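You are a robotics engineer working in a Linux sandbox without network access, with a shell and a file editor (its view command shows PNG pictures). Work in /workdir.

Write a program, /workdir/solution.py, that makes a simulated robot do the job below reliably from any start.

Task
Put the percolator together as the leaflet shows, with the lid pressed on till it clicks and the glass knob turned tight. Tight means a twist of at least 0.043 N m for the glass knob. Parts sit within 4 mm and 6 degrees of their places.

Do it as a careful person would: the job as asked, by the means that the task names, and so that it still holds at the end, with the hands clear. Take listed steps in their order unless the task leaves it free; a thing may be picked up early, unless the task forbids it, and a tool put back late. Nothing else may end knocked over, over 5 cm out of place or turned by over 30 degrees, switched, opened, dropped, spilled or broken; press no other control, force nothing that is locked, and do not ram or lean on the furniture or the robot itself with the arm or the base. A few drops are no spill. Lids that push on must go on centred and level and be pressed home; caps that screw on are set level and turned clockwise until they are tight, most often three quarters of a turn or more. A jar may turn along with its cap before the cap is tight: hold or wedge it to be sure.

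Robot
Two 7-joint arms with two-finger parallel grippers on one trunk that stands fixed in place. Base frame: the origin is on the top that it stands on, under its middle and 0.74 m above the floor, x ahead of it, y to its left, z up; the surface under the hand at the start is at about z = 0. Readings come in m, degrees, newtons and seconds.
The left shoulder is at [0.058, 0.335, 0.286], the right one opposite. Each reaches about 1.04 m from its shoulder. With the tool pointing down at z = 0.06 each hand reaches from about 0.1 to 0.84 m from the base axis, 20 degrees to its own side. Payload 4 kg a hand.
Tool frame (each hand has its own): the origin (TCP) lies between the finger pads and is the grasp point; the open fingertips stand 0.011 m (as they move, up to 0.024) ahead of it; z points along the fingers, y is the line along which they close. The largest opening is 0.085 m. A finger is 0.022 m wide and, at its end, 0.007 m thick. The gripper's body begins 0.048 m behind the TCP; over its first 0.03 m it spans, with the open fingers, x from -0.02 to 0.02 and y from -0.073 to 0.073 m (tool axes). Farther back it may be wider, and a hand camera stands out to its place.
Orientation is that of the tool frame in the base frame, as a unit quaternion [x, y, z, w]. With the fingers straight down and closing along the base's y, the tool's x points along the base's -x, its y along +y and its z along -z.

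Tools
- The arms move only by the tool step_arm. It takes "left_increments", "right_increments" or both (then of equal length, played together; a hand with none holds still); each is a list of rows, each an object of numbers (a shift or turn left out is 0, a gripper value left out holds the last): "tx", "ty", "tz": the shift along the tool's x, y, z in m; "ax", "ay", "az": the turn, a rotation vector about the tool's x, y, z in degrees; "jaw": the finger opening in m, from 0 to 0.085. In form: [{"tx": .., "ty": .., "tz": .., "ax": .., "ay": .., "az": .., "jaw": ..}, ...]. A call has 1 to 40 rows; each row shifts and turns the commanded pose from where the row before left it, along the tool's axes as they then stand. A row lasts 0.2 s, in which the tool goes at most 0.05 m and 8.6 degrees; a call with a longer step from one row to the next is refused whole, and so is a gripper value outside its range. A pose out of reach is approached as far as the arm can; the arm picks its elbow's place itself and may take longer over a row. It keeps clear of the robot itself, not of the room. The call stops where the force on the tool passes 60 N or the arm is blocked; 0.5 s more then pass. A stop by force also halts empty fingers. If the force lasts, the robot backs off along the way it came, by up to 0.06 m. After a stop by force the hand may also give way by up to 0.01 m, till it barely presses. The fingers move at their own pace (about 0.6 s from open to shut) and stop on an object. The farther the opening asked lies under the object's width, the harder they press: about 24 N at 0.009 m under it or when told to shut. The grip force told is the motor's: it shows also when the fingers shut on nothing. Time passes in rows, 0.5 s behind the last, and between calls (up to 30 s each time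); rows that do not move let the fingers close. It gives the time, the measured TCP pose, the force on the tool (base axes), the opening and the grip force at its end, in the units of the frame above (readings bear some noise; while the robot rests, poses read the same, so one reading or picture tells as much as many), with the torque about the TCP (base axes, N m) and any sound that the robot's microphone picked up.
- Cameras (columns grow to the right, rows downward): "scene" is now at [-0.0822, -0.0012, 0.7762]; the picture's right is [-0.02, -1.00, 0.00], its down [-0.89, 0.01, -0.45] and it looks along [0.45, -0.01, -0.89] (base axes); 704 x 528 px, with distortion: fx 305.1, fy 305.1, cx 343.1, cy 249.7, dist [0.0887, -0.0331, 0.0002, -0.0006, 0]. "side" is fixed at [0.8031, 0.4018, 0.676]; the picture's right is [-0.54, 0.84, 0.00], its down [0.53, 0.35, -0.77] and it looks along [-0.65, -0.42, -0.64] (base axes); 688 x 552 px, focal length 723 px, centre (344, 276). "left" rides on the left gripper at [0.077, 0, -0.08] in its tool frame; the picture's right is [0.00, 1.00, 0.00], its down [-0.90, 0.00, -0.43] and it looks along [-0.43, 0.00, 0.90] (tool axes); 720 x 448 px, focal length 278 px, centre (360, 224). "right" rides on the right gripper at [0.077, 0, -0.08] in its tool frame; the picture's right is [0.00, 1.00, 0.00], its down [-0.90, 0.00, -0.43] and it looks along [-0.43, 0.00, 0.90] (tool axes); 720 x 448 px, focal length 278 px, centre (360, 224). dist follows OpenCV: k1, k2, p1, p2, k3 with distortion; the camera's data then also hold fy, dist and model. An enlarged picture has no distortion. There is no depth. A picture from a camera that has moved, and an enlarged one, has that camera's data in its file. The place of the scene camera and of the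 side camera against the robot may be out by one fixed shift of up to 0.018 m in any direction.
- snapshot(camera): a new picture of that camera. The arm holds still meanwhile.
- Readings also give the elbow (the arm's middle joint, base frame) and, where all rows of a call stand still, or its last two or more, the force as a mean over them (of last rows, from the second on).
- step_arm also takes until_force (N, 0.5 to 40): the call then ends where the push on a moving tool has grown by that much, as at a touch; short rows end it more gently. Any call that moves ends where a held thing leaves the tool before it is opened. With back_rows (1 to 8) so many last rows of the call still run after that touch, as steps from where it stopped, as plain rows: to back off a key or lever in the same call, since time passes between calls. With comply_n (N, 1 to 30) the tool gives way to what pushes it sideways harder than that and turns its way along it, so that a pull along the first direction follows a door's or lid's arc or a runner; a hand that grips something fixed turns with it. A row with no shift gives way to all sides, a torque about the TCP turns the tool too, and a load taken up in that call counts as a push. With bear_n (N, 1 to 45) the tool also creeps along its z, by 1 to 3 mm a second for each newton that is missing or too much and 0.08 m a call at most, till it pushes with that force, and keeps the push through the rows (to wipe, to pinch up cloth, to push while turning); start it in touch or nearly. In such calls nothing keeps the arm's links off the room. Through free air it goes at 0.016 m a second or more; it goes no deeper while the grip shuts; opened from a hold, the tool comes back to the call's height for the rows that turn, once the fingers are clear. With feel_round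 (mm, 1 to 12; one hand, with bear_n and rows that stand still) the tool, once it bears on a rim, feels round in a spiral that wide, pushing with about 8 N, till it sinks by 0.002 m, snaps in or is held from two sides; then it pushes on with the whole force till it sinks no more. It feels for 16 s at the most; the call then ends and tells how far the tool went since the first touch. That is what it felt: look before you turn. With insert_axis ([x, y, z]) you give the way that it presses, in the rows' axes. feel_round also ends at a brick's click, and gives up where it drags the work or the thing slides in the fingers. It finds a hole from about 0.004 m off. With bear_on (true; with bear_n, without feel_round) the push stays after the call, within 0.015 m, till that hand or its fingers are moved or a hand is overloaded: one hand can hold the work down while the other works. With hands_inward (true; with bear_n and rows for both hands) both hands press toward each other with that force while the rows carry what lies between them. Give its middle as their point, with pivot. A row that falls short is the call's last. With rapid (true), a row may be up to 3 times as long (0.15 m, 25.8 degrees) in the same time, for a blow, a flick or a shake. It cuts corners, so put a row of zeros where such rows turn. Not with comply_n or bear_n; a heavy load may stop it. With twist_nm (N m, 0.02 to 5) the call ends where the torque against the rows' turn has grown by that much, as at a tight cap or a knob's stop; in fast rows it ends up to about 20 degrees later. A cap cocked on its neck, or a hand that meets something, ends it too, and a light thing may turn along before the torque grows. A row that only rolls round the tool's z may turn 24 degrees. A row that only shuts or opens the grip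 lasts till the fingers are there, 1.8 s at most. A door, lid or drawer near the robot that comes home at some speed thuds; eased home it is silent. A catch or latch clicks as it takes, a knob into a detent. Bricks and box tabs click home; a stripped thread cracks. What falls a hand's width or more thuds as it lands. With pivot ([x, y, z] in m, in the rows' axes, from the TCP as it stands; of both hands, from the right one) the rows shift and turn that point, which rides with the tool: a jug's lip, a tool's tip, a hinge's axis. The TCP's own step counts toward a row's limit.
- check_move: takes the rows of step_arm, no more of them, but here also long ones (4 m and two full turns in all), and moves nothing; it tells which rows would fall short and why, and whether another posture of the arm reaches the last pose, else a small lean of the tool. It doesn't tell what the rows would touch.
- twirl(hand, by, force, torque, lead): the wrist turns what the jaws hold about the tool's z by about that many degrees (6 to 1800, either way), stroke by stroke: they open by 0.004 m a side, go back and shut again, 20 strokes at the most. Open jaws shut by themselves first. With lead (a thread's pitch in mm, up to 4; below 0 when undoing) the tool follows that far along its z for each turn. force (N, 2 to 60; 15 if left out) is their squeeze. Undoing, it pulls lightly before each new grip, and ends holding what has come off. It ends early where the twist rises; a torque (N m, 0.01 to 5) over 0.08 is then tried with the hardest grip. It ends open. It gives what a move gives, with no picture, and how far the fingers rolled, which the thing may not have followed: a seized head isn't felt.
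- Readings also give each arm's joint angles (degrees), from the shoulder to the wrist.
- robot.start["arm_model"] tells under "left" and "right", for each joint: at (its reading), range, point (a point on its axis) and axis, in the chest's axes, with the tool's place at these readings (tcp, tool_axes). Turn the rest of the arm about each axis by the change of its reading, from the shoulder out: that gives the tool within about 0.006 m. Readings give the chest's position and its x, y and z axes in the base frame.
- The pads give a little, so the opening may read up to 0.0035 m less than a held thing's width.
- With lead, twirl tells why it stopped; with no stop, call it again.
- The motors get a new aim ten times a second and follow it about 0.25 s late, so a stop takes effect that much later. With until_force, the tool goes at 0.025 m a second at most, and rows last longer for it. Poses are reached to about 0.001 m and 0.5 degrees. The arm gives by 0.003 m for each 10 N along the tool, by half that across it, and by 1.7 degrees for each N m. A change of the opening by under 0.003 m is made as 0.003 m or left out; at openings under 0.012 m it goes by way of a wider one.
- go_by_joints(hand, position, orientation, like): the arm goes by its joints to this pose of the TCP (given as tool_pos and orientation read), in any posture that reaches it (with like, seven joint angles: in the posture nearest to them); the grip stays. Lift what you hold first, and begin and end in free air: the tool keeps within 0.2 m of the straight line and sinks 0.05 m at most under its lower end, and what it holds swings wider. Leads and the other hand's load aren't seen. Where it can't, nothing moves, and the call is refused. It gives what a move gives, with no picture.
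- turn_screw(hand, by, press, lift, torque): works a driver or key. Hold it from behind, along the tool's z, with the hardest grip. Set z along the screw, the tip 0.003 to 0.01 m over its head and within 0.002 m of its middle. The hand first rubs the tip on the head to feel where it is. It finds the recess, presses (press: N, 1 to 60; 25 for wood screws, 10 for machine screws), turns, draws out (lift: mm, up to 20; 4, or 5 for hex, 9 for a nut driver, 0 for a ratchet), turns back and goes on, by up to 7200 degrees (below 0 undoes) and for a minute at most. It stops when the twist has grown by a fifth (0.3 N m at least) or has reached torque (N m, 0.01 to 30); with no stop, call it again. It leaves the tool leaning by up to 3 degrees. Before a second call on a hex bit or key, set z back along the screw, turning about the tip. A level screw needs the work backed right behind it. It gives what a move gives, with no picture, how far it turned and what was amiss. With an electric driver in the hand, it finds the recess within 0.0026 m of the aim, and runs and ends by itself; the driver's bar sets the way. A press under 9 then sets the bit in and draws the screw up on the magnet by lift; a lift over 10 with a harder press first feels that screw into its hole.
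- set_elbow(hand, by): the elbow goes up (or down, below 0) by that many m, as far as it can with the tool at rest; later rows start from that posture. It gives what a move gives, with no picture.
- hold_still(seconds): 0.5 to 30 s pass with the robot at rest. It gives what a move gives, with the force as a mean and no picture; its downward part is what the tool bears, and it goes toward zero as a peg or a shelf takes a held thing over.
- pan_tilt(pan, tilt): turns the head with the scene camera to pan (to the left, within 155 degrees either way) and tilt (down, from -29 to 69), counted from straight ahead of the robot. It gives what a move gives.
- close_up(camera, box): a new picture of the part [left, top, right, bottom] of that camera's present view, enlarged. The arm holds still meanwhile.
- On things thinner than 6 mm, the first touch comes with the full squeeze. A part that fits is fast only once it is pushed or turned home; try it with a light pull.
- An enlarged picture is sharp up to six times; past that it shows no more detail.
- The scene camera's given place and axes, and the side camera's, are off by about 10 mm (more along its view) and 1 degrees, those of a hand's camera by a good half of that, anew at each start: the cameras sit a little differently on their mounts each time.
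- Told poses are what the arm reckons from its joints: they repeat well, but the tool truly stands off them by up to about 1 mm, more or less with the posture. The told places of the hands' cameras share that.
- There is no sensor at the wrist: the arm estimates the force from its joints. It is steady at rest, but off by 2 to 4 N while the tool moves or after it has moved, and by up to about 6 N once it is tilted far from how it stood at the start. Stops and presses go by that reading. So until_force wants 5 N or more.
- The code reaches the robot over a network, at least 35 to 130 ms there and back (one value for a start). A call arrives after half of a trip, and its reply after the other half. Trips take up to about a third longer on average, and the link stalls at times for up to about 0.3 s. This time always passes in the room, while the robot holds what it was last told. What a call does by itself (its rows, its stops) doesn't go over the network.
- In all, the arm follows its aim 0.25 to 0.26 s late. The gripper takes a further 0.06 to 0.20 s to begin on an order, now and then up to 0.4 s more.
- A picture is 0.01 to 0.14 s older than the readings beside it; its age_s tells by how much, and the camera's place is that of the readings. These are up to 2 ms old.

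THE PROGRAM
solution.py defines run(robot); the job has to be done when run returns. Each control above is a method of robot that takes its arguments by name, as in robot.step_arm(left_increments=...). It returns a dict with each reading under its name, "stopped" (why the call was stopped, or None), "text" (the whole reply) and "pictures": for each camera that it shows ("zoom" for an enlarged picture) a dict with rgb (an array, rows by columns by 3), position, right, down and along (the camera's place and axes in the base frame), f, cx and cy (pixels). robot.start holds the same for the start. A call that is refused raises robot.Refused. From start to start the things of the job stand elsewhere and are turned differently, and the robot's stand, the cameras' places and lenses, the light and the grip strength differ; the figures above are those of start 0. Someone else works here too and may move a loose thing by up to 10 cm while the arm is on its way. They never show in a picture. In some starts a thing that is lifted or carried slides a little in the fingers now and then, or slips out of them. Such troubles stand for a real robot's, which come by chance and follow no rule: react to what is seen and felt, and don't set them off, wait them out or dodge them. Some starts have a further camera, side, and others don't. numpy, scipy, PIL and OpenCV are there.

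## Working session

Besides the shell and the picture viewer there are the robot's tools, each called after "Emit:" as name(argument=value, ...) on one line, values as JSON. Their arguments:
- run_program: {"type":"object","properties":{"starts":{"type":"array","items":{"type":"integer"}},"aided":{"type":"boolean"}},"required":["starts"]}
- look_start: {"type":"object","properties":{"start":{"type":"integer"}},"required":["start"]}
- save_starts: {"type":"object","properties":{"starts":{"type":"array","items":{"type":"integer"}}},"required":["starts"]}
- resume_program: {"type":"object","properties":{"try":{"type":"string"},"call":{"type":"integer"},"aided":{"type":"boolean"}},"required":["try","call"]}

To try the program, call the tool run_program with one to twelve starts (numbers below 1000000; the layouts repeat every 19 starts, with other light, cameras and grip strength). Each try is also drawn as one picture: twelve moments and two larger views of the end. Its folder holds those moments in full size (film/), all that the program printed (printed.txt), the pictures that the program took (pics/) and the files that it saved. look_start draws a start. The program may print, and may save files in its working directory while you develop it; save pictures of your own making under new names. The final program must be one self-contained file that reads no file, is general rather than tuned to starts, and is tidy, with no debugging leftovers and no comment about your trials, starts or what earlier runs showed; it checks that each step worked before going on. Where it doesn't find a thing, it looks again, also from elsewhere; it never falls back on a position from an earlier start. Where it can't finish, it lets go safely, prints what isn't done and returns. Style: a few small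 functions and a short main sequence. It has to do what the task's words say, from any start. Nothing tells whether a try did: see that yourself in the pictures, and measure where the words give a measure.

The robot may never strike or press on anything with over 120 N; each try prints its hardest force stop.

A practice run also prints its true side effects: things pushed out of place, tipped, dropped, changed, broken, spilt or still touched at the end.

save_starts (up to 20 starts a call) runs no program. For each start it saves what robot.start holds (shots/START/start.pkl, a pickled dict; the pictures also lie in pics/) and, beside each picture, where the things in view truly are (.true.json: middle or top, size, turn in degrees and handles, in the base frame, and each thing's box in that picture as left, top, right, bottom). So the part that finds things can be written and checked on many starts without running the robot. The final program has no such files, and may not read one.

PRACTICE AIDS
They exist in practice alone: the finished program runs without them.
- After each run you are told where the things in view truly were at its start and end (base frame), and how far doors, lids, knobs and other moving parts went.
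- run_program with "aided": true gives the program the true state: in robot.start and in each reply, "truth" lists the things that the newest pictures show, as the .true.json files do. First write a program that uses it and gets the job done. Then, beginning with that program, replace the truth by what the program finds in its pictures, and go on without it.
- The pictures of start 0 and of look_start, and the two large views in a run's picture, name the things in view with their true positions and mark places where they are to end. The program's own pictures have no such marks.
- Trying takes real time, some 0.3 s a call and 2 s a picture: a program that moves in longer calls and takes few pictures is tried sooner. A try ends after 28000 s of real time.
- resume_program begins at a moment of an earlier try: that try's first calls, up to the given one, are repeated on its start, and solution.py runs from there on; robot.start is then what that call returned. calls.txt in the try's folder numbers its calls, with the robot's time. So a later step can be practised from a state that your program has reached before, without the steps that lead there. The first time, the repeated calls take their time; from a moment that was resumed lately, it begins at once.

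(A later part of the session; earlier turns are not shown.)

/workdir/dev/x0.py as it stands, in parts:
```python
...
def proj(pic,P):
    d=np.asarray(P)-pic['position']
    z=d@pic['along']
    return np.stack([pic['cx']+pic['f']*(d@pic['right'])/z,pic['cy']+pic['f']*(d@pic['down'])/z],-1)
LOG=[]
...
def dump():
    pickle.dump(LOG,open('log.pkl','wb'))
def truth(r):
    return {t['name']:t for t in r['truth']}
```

```bash
cd /workdir; cat > w/sheet.py <<'E'
import cv2,numpy as np,pickle,sys
def sheet(ims,out,cols=3,names=None,scale=1.0):
    H=max(i.shape[0] for i in ims);W=max(i.shape[1] for i in ims)
    T=[]
    for k,i in enumerate(ims):
        t=np.zeros((H,W,3),np.uint8);t[:i.shape[0],:i.shape[1]]=i if i.ndim==3 else i[...,None]
        if scale!=1: t=cv2.resize(t,None,fx=scale,fy=scale,interpolation=cv2.INTER_AREA)
        if names: cv2.putText(t,str(names[k]),(4,18),0,0.6,(0,255,255),2)
        T.append(t)
    while len(T)%cols: T.append(T[0]*0)
    cv2.imwrite(out,np.vstack([np.hstack(T[i:i+cols]) for i in range(0,len(T),cols)]))
if __name__=='__main__':
    L=pickle.load(open(sys.argv[1],'rb'))
    idx=eval(sys.argv[2]); idx=[i for i in idx if i<len(L)]
    sheet([L[i]['pic']['rgb'][:,:,::-1] for i in idx],'w/a.png' if len(sys.argv)<4 else sys.argv[3],3,[f"{i} {L[i]['name']}" for i in idx],0.9)
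E
python3 w/sheet.py runs/005_start0/log.pkl "range(12)"; python3 w/sheet.py runs/005_start0/log.pkl "range(12,24)" w/b.png
```

```text
(no output)
```

View /workdir/w/a.png

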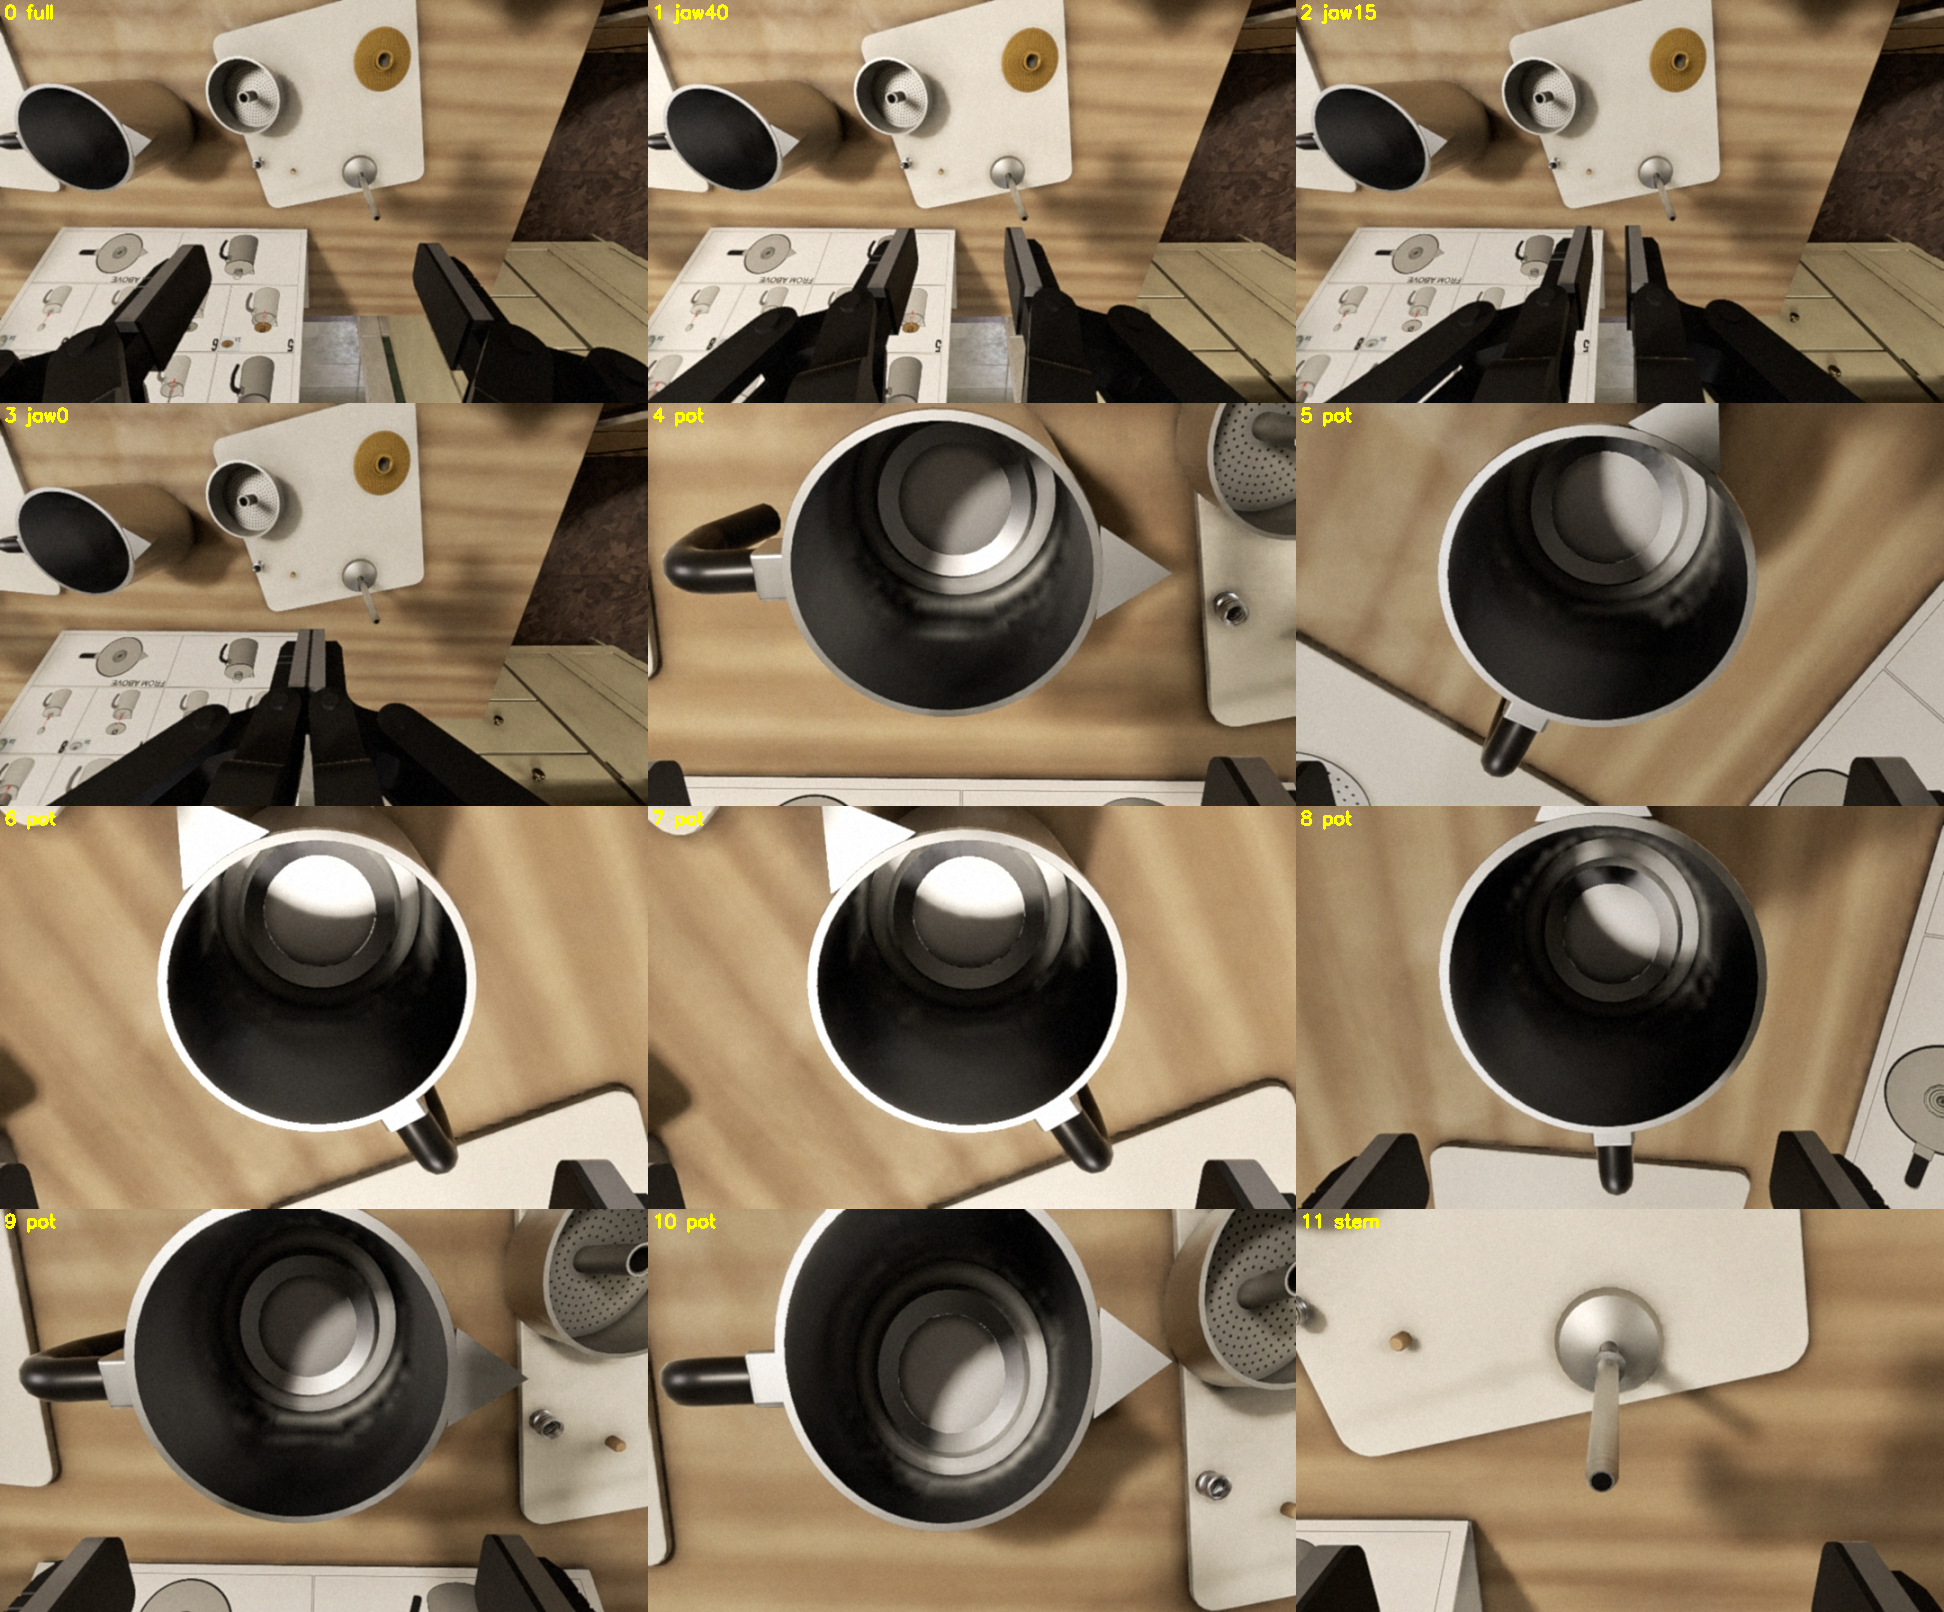

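View /workdir/w/b.png

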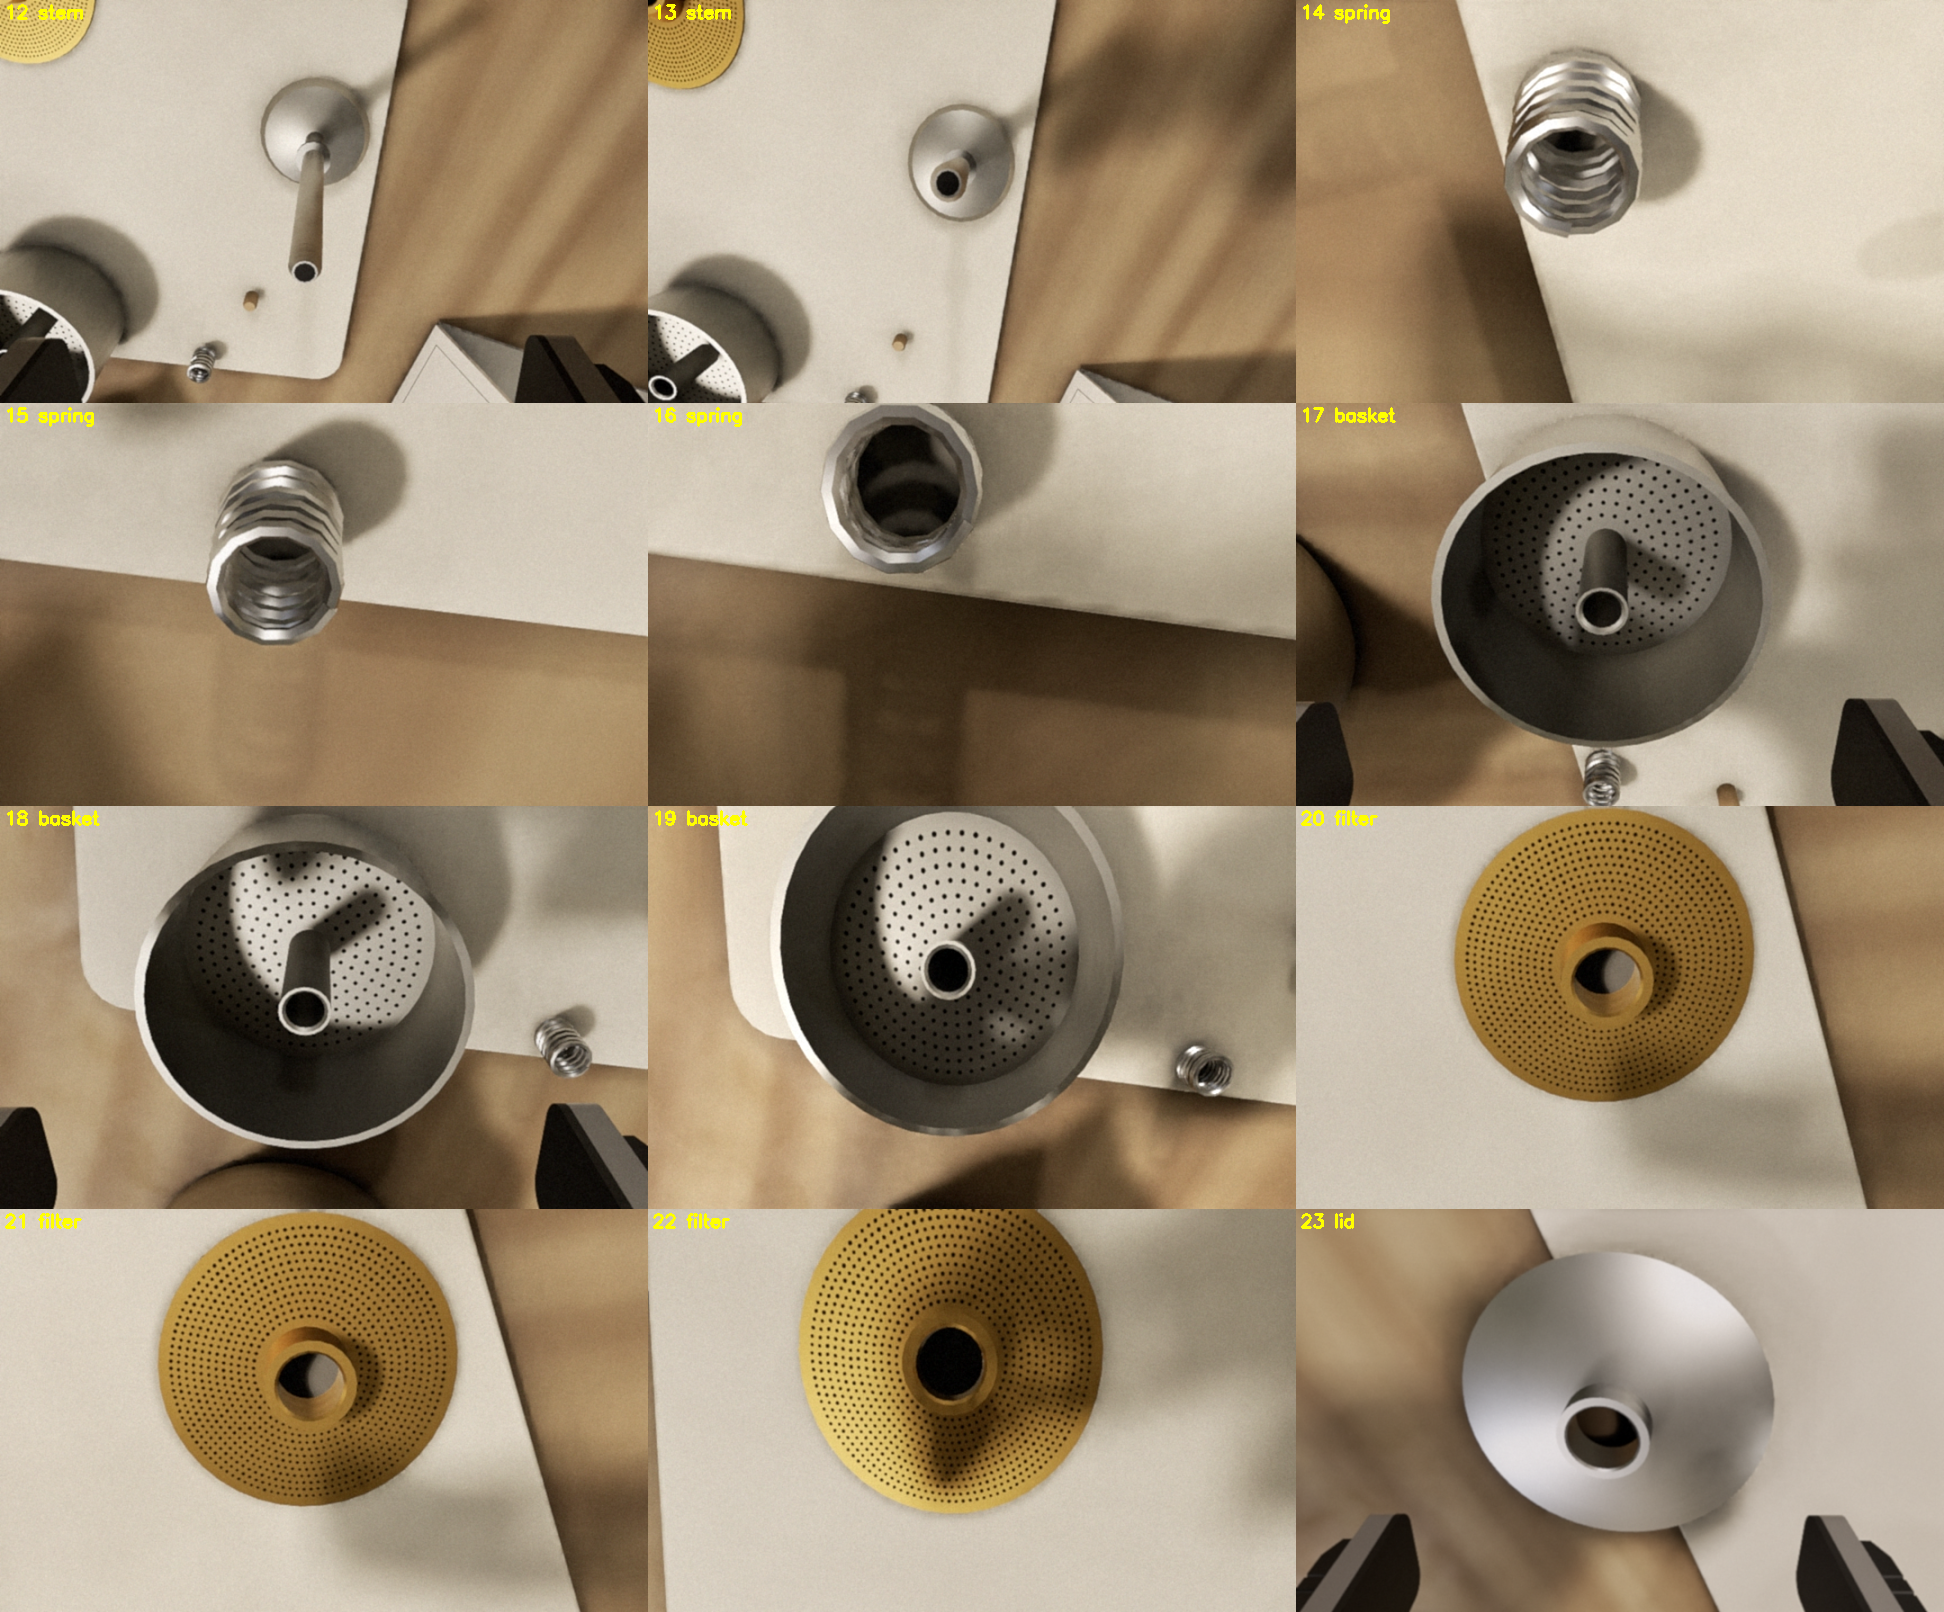

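```bash
cd /workdir; python3 w/sheet.py runs/005_start0/log.pkl "range(24,33)" w/b.png; cat dev/x0.py > solution.py; cat >> solution.py <<'E'
def zoom(robot,cam,name,P,rad):
    c=robot.start['pictures'][cam]
    u,v=proj(c,P);w=rad*c['f']/((np.array(P)-c['position'])@c['along'])
    H,W=c['rgb'].shape[:2]
    w=max(w,H/12);ww=w*W/H
    if not(0<u<W and 0<v<H): return
    u=np.clip(u,ww,W-ww);v=np.clip(v,w,H-w)
    r=robot.close_up(camera=cam,box=[int(u-ww),int(v-w),int(u+ww),int(v+w)])
    LOG.append(dict(name=name,pic=r['pictures']['zoom'],truth=r.get('truth')))
def run(robot):
    T=truth(robot.start)
    for n in ('glass knob','basket spring'):
        for cam in ('scene','side'):
            zoom(robot,cam,n,T[n]['centre'],0.03)
    dump()
E
```

```text
(no output)
```

View /workdir/w/b.png

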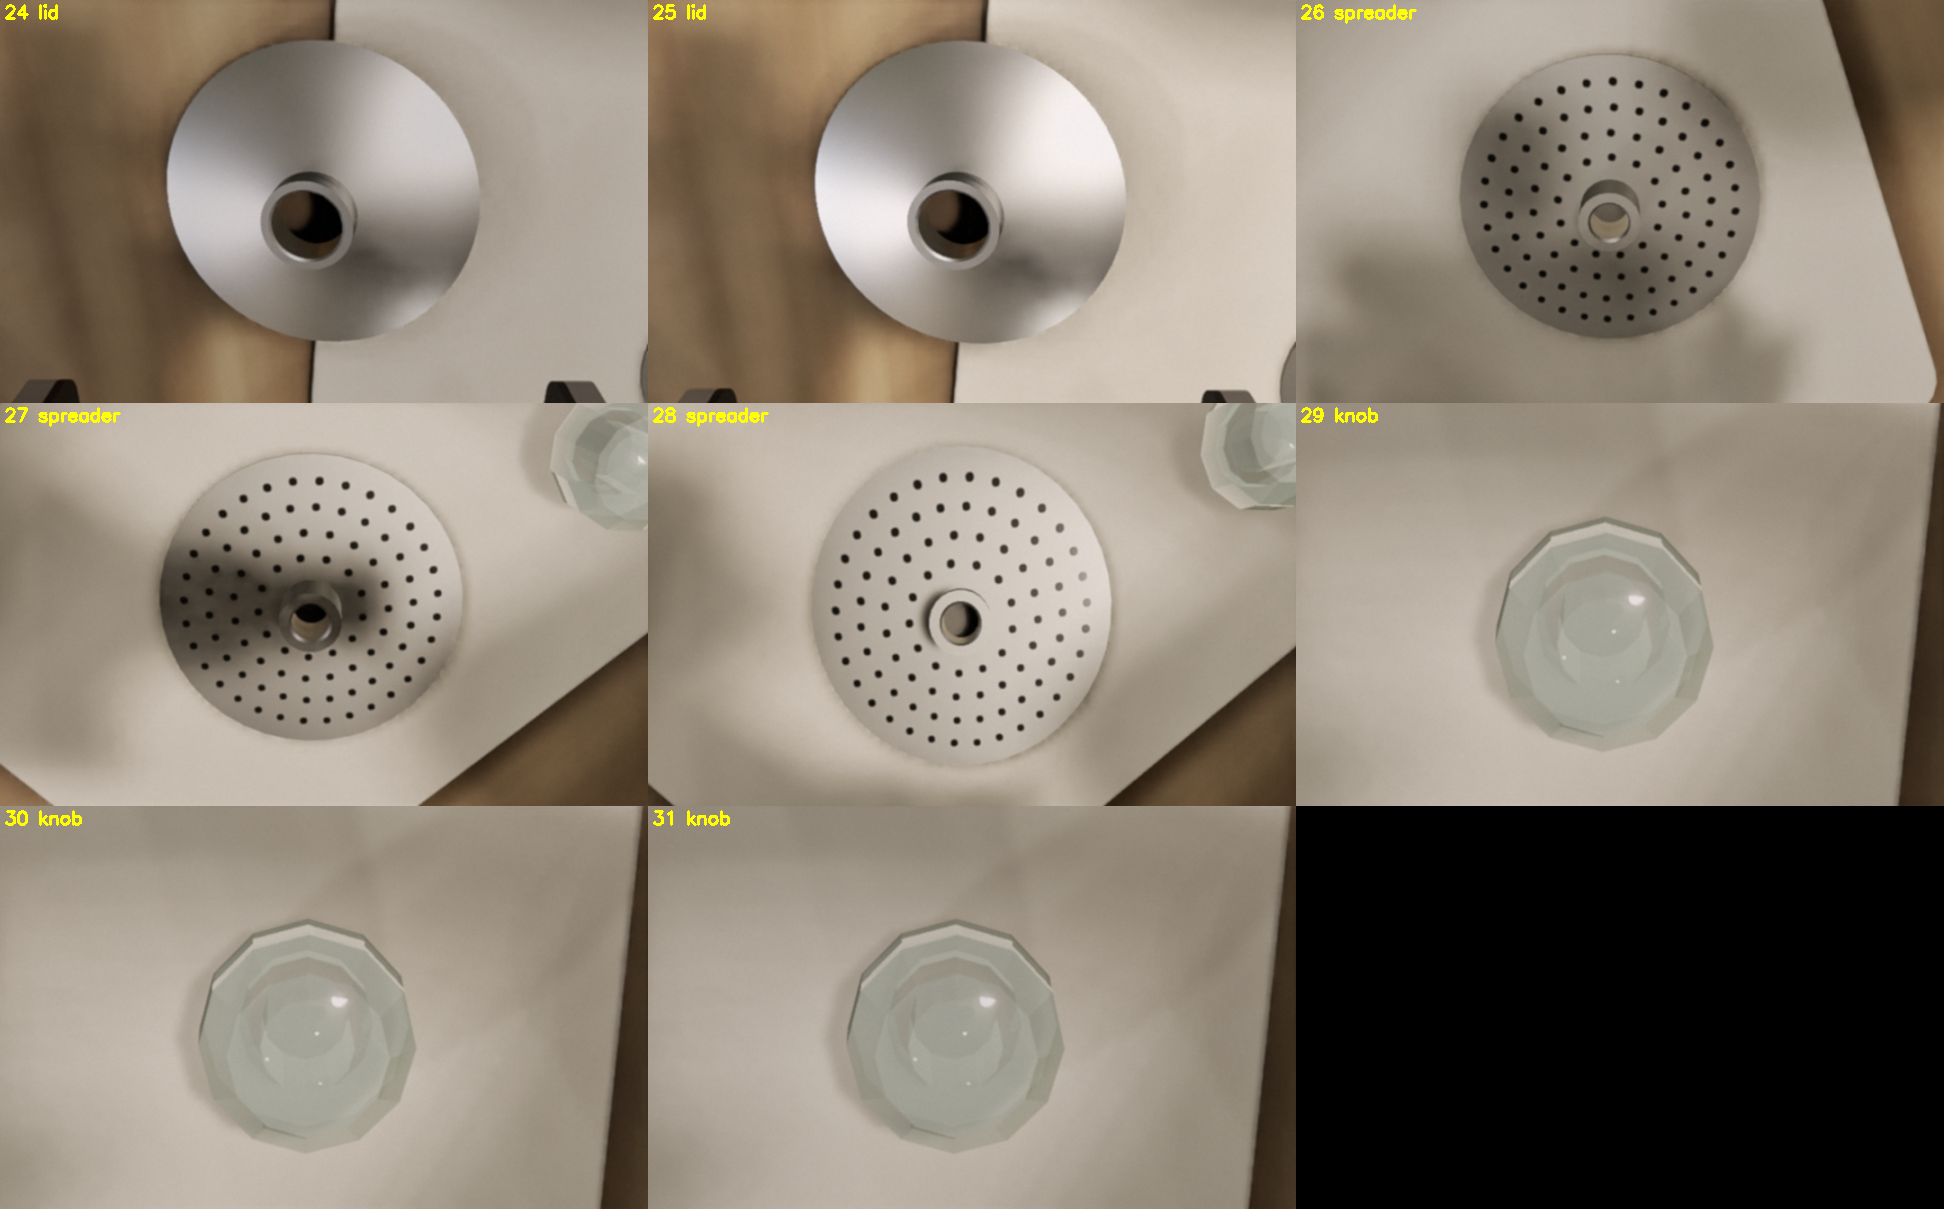

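Emit:
run_program(starts=[6,10,17], aided=true)

```text
start 6: the program ran to its end; ended at 1 s after 4 calls; force stops 0; side effects: none; picture: runs/006_start6/film.png
truly, at the start (base frame, m): percolator pot middle [0.526, 0.01, 0.065], turned -121.0 degrees; pump stem middle [0.211, 0.066, 0.079], turned -38.0 degrees; basket spring middle [0.361, 0.059, 0.017], turned -42.0 degrees; coffee basket middle [0.309, -0.053, 0.033], turned -13.0 degrees; filter disc middle [0.193, -0.095, 0.016], turned 0.0 degrees; spreader plate middle [0.715, -0.098, 0.015], turned 0.0 degrees; percolator lid middle [0.853, -0.068, 0.022], turned 41.0 degrees; glass knob middle [0.706, 0.161, 0.018], turned 33.0 degrees; percolator leaflet middle [0.504, 0.269, 0.133], turned 1.0 degrees; percolator parts board middle [0.255, -0.04, 0.01], turned 0.0 degrees
truly, at the end (base frame, m): percolator pot middle [0.526, 0.01, 0.065], turned -121.0 degrees; pump stem middle [0.211, 0.066, 0.079], turned -38.0 degrees; basket spring middle [0.361, 0.059, 0.017], turned -42.0 degrees; coffee basket middle [0.309, -0.053, 0.033], turned -13.0 degrees; filter disc middle [0.193, -0.095, 0.016], turned 0.0 degrees; spreader plate middle [0.715, -0.098, 0.015], turned 0.0 degrees; percolator lid middle [0.853, -0.068, 0.022], turned 41.0 degrees; glass knob middle [0.706, 0.161, 0.018], turned 33.0 degrees; percolator leaflet middle [0.504, 0.269, 0.133], turned 1.0 degrees; percolator parts board middle [0.255, -0.04, 0.01], turned 0.0 degrees

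start 10: the program ran to its end; ended at 0 s after 4 calls; force stops 0; side effects: none; picture: runs/006_start10/film.png
truly, at the start (base frame, m): percolator pot middle [0.351, 0.041, 0.065], turned -1.0 degrees; pump stem middle [0.39, 0.343, 0.079], turned -77.0 degrees; basket spring middle [0.288, 0.15, 0.007], turned -177.0 degrees; coffee basket middle [0.418, 0.207, 0.033], turned -149.0 degrees; filter disc middle [0.255, 0.357, 0.016], turned -90.0 degrees; spreader plate middle [0.296, -0.123, 0.015], turned -148.0 degrees; percolator lid middle [0.243, -0.352, 0.021], turned -161.0 degrees; glass knob middle [0.171, -0.044, 0.016], turned 82.0 degrees; percolator leaflet middle [0.609, 0.03, 0.133], turned -88.0 degrees; percolator lid board middle [0.309, -0.214, 0.004], turned -87.0 degrees; percolator parts board middle [0.31, 0.295, 0.01], turned -90.0 degrees
truly, at the end (base frame, m): percolator pot middle [0.351, 0.041, 0.065], turned -1.0 degrees; pump stem middle [0.39, 0.343, 0.079], turned -77.0 degrees; basket spring middle [0.288, 0.15, 0.007], turned -177.0 degrees; coffee basket middle [0.418, 0.207, 0.033], turned -149.0 degrees; filter disc middle [0.255, 0.357, 0.016], turned -90.0 degrees; spreader plate middle [0.296, -0.123, 0.015], turned -148.0 degrees; percolator lid middle [0.243, -0.352, 0.021], turned -161.0 degrees; glass knob middle [0.171, -0.044, 0.016], turned 82.0 degrees; percolator leaflet middle [0.609, 0.03, 0.133], turned -88.0 degrees; percolator lid board middle [0.309, -0.214, 0.004], turned -87.0 degrees; percolator parts board middle [0.31, 0.295, 0.01], turned -90.0 degrees

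start 17: the program ran to its end; ended at 0 s after 4 calls; force stops 0; side effects: none; picture: runs/006_start17/film.png
truly, at the start (base frame, m): percolator pot middle [0.379, 0.046, 0.065], turned -173.0 degrees; pump stem middle [0.348, 0.356, 0.079], turned -77.0 degrees; basket spring middle [0.379, 0.151, 0.009], turned -57.0 degrees; coffee basket middle [0.297, 0.22, 0.033], turned -70.0 degrees; filter disc middle [0.255, 0.363, 0.016], turned -88.0 degrees; spreader plate middle [0.261, -0.164, 0.015], turned 86.0 degrees; percolator lid middle [0.443, -0.289, 0.021], turned -88.0 degrees; glass knob middle [0.239, -0.319, 0.024], turned 41.0 degrees; percolator parts board middle [0.312, 0.303, 0.01], turned -88.0 degrees; percolator lid board middle [0.308, -0.226, 0.004], turned -87.0 degrees; percolator leaflet middle [0.616, 0.046, 0.133], turned -88.0 degrees
truly, at the end (base frame, m): percolator pot middle [0.379, 0.046, 0.065], turned -173.0 degrees; pump stem middle [0.348, 0.356, 0.079], turned -77.0 degrees; basket spring middle [0.379, 0.151, 0.009], turned -57.0 degrees; coffee basket middle [0.297, 0.22, 0.033], turned -70.0 degrees; filter disc middle [0.255, 0.363, 0.016], turned -88.0 degrees; spreader plate middle [0.261, -0.164, 0.015], turned 86.0 degrees; percolator lid middle [0.443, -0.289, 0.021], turned -88.0 degrees; glass knob middle [0.239, -0.319, 0.024], turned 41.0 degrees; percolator parts board middle [0.312, 0.303, 0.01], turned -88.0 degrees; percolator lid board middle [0.308, -0.226, 0.004], turned -87.0 degrees; percolator leaflet middle [0.616, 0.046, 0.133], turned -88.0 degrees
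```

```bash
cd /workdir; python3 -c "
import sys;sys.path.insert(0,'w')
from sheet import *
L=sum([pickle.load(open(f'runs/006_start{s}/log.pkl','rb')) for s in (6,10,17)],[])
sheet([l['pic']['rgb'][:,:,::-1] for l in L],'w/a.png',4,[l['name'] for l in L],0.7)
sheet([cv2.imread(f'shots/{s}/pics/000_{c}.png') for s in (6,10) for c in ('scene','side')],'w/b.png',2)
"
```

```text
(no output)
```

View /workdir/w/a.png

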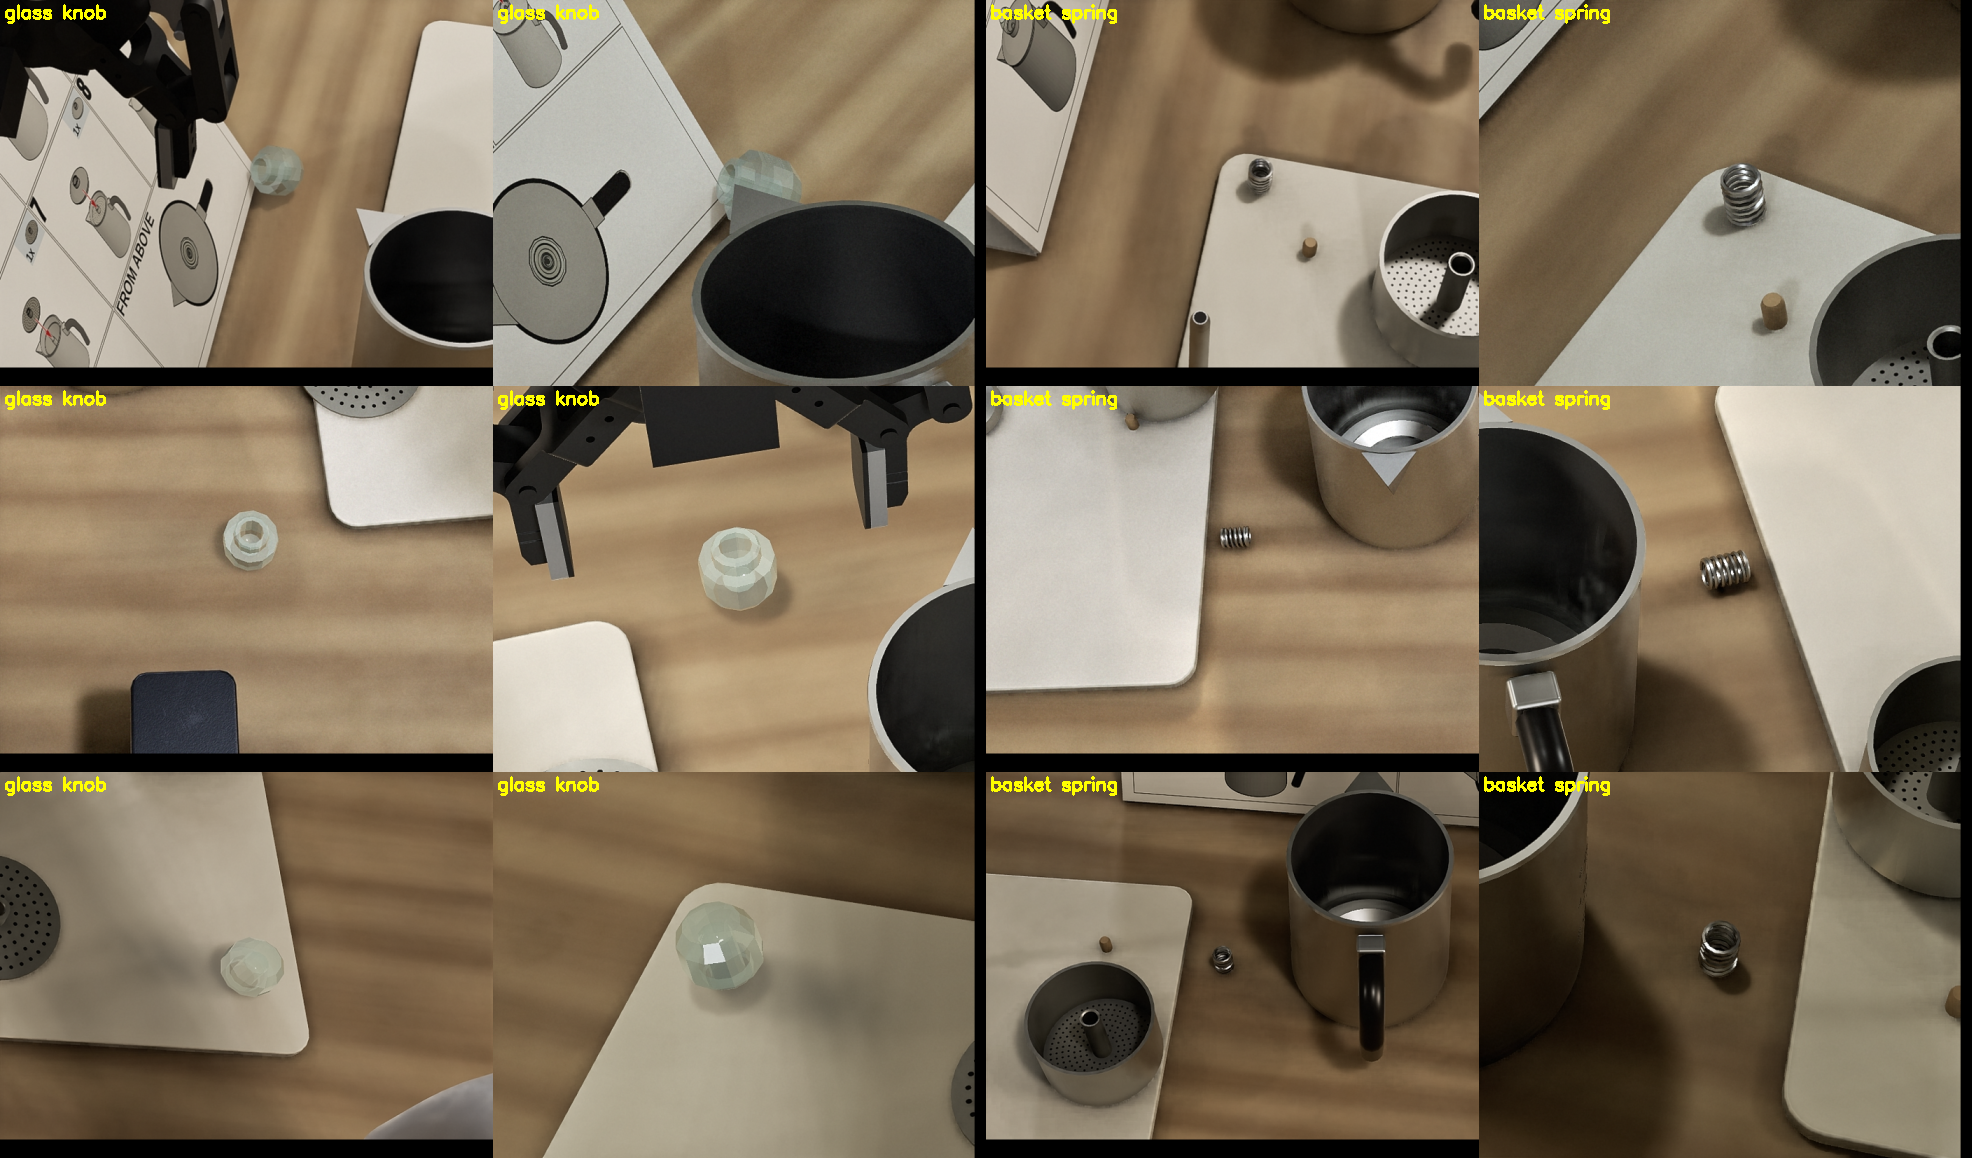

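View /workdir/w/b.png

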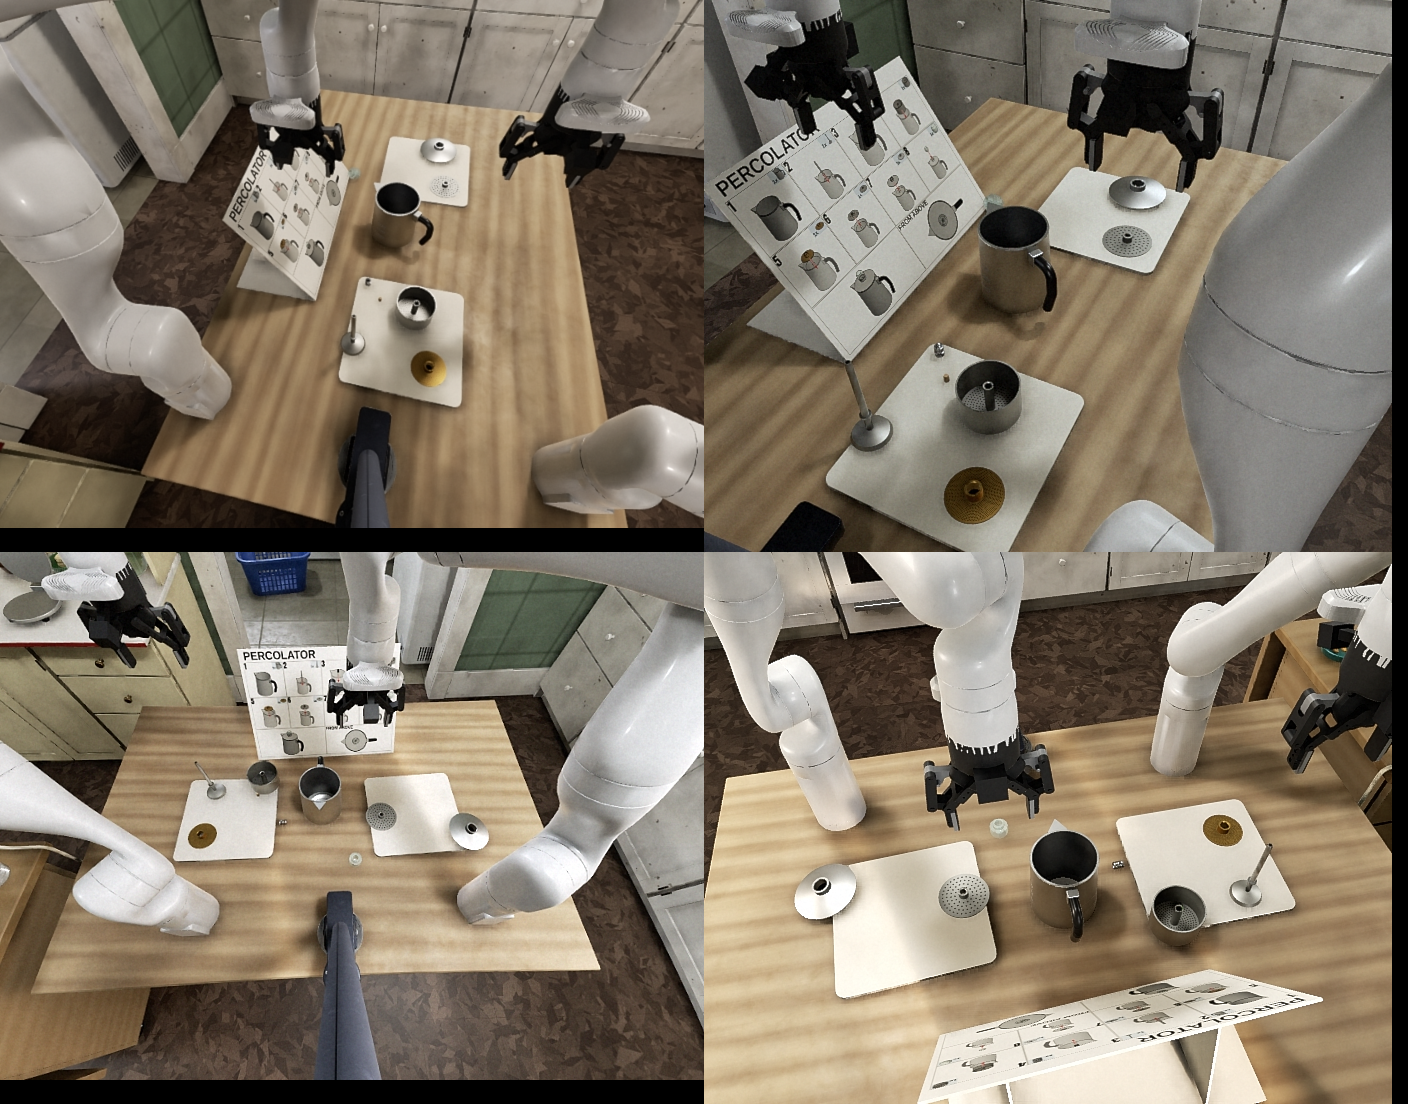

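```bash
cd /workdir; cat > dev/cal0.py <<'E'
import numpy as np,cv2,pickle,sys
from scipy.spatial.transform import Rotation as Rot
from scipy.optimize import least_squares
from scipy.ndimage import map_coordinates, gaussian_filter
def cam(pic,c=np.zeros(6)):
    R=np.array([pic['right'],pic['down'],pic['along']]); R=Rot.from_matrix(R).as_matrix()
    return Rot.from_rotvec(c[:3]).as_matrix()@R, pic['position']+R.T@c[3:]
def proj(pic,P,c=np.zeros(6)):
    R,t=cam(pic,c); d=(P-t)@R.T
    return d[...,:2]/d[...,2:]*pic['f']+[pic['cx']-.5,pic['cy']-.5]
def rays(pic,uv,c):
    R,t=cam(pic,c); d=np.c_[(uv-[pic['cx']-.5,pic['cy']-.5])/pic['f'],np.ones(len(uv))]@R
    return t,d
def ring(x,y,z,r,n=120):
    a=np.arange(n)*2*np.pi/n
    return np.c_[x+r*np.cos(a),y+r*np.sin(a),z+0*a]
def search(pic,P,c,rng,sign):
    g=gaussian_filter(pic['rgb'].astype(float).mean(2),0.8)
    uv=proj(pic,P,c); n=uv-uv.mean(0); t=np.roll(uv,-1,0)-np.roll(uv,1,0); m=np.c_[t[:,1],-t[:,0]]; m/=np.linalg.norm(m,axis=1)[:,None]; m*=np.sign((m*n).sum(1))[:,None]
    s=np.arange(-rng,rng+.01,.25)
    q=uv[:,None]+m[:,None]*s[None,:,None]
    v=map_coordinates(g,[q[...,1],q[...,0]],order=3,cval=np.nan,prefilter=False)
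    d=np.nan_to_num(np.gradient(v,axis=1)); d=d*sign if sign else abs(d)
    k=d.argmax(1); ok=(d.max(1)>0.7)&(k>0)&(k<len(s)-1)
    return q[np.arange(len(q)),k][ok]
if __name__=='__main__':
    L=[l for l in pickle.load(open('runs/005_start0/log.pkl','rb')) if l['name']=='pot']
    x=np.r_[np.zeros(6),.287,.019,.0495]
    def res(x):
        o=[]
        for l,e in zip(L,E):
            t,d=rays(l['pic'],e,x[:6]); P=t+d*((.129-t[2])/d[:,2:])
            o.append(np.hypot(*(P[:,:2]-x[6:8]).T)-x[8])
        return np.concatenate(o)*1e3
    for rng in (40,20,6,3):
        E=[search(l['pic'],ring(*x[6:8],.129,x[8]),x[:6],rng,1) for l in L]
        r=least_squares(res,x,loss='cauchy',f_scale=rng/20,x_scale=1e-3); x=r.x
        print(np.degrees(x[:3]).round(3),(x[3:]*1e3).round(2),np.median(abs(r.fun)))
    print('sd',np.sqrt(np.diag(np.linalg.inv(r.jac.T@r.jac)))*0.1*1e3)
    for l,e in zip(L,E):
        t,d=rays(l['pic'],e,x[:6]); P=t+d*((.129-t[2])/d[:,2:])
        f=least_squares(lambda y:(np.hypot(*(P[:,:2]-y[:2]).T)-y[2])*1e3,x[6:],loss='cauchy',f_scale=.1,x_scale=1e-3)
        print(((f.x-x[6:])*1e3).round(2),np.median(abs(f.fun)).round(3),len(e),l['read']['left_joint angles'])
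    np.save('w/cal0.npy',x)
E
python3 dev/cal0.py
```

```text
[ 0.631  0.033 -0.503] [  4.94   5.42  10.86 287.25  13.55  49.39] 0.18543368165841595
[ 0.572  0.178 -0.268] [  5.61   5.77  10.29 287.23  13.46  49.58] 0.11321257685280653
[ 0.564  0.225 -0.236] [  5.79   5.82  10.19 287.22  13.44  49.63] 0.09318704444734316
[ 0.578  0.245 -0.2  ] [  5.86   5.77  10.16 287.21  13.42  49.64] 0.085389092823282
sd [0.25907558 0.26598286 0.44757922 0.05296703 0.05115521 0.06146119
 0.01402586 0.01074044 0.01782107]
[-0.08  0.12  0.05] 0.029 120 [11.9, 23.2, -57.8, 100.2, 21.1, 68.3, 104.4]
[-0.13 -0.08 -0.01] 0.037 110 [4.9, 32.0, -74.4, 99.9, 32.0, 73.2, 153.2]
[-0.01  0.28 -0.19] 0.04 119 [13.7, 72.0, -120.9, 100.2, 64.4, 115.1, 175.4]
[-0.03 -0.2  -0.05] 0.052 120 [15.2, 73.5, -122.7, 100.3, 65.3, 117.5, 175.2]
[0.08 0.08 0.07] 0.034 120 [13.4, 69.9, -105.9, 101.9, 66.4, 100.6, 149.8]
[ 0.08 -0.05  0.01] 0.024 113 [3.7, 57.6, -93.7, 103.5, 57.9, 85.7, 72.8]
[ 0.22 -0.05 -0.17] 0.034 99 [2.4, 55.5, -96.6, 91.6, 54.8, 94.4, 82.5]
```

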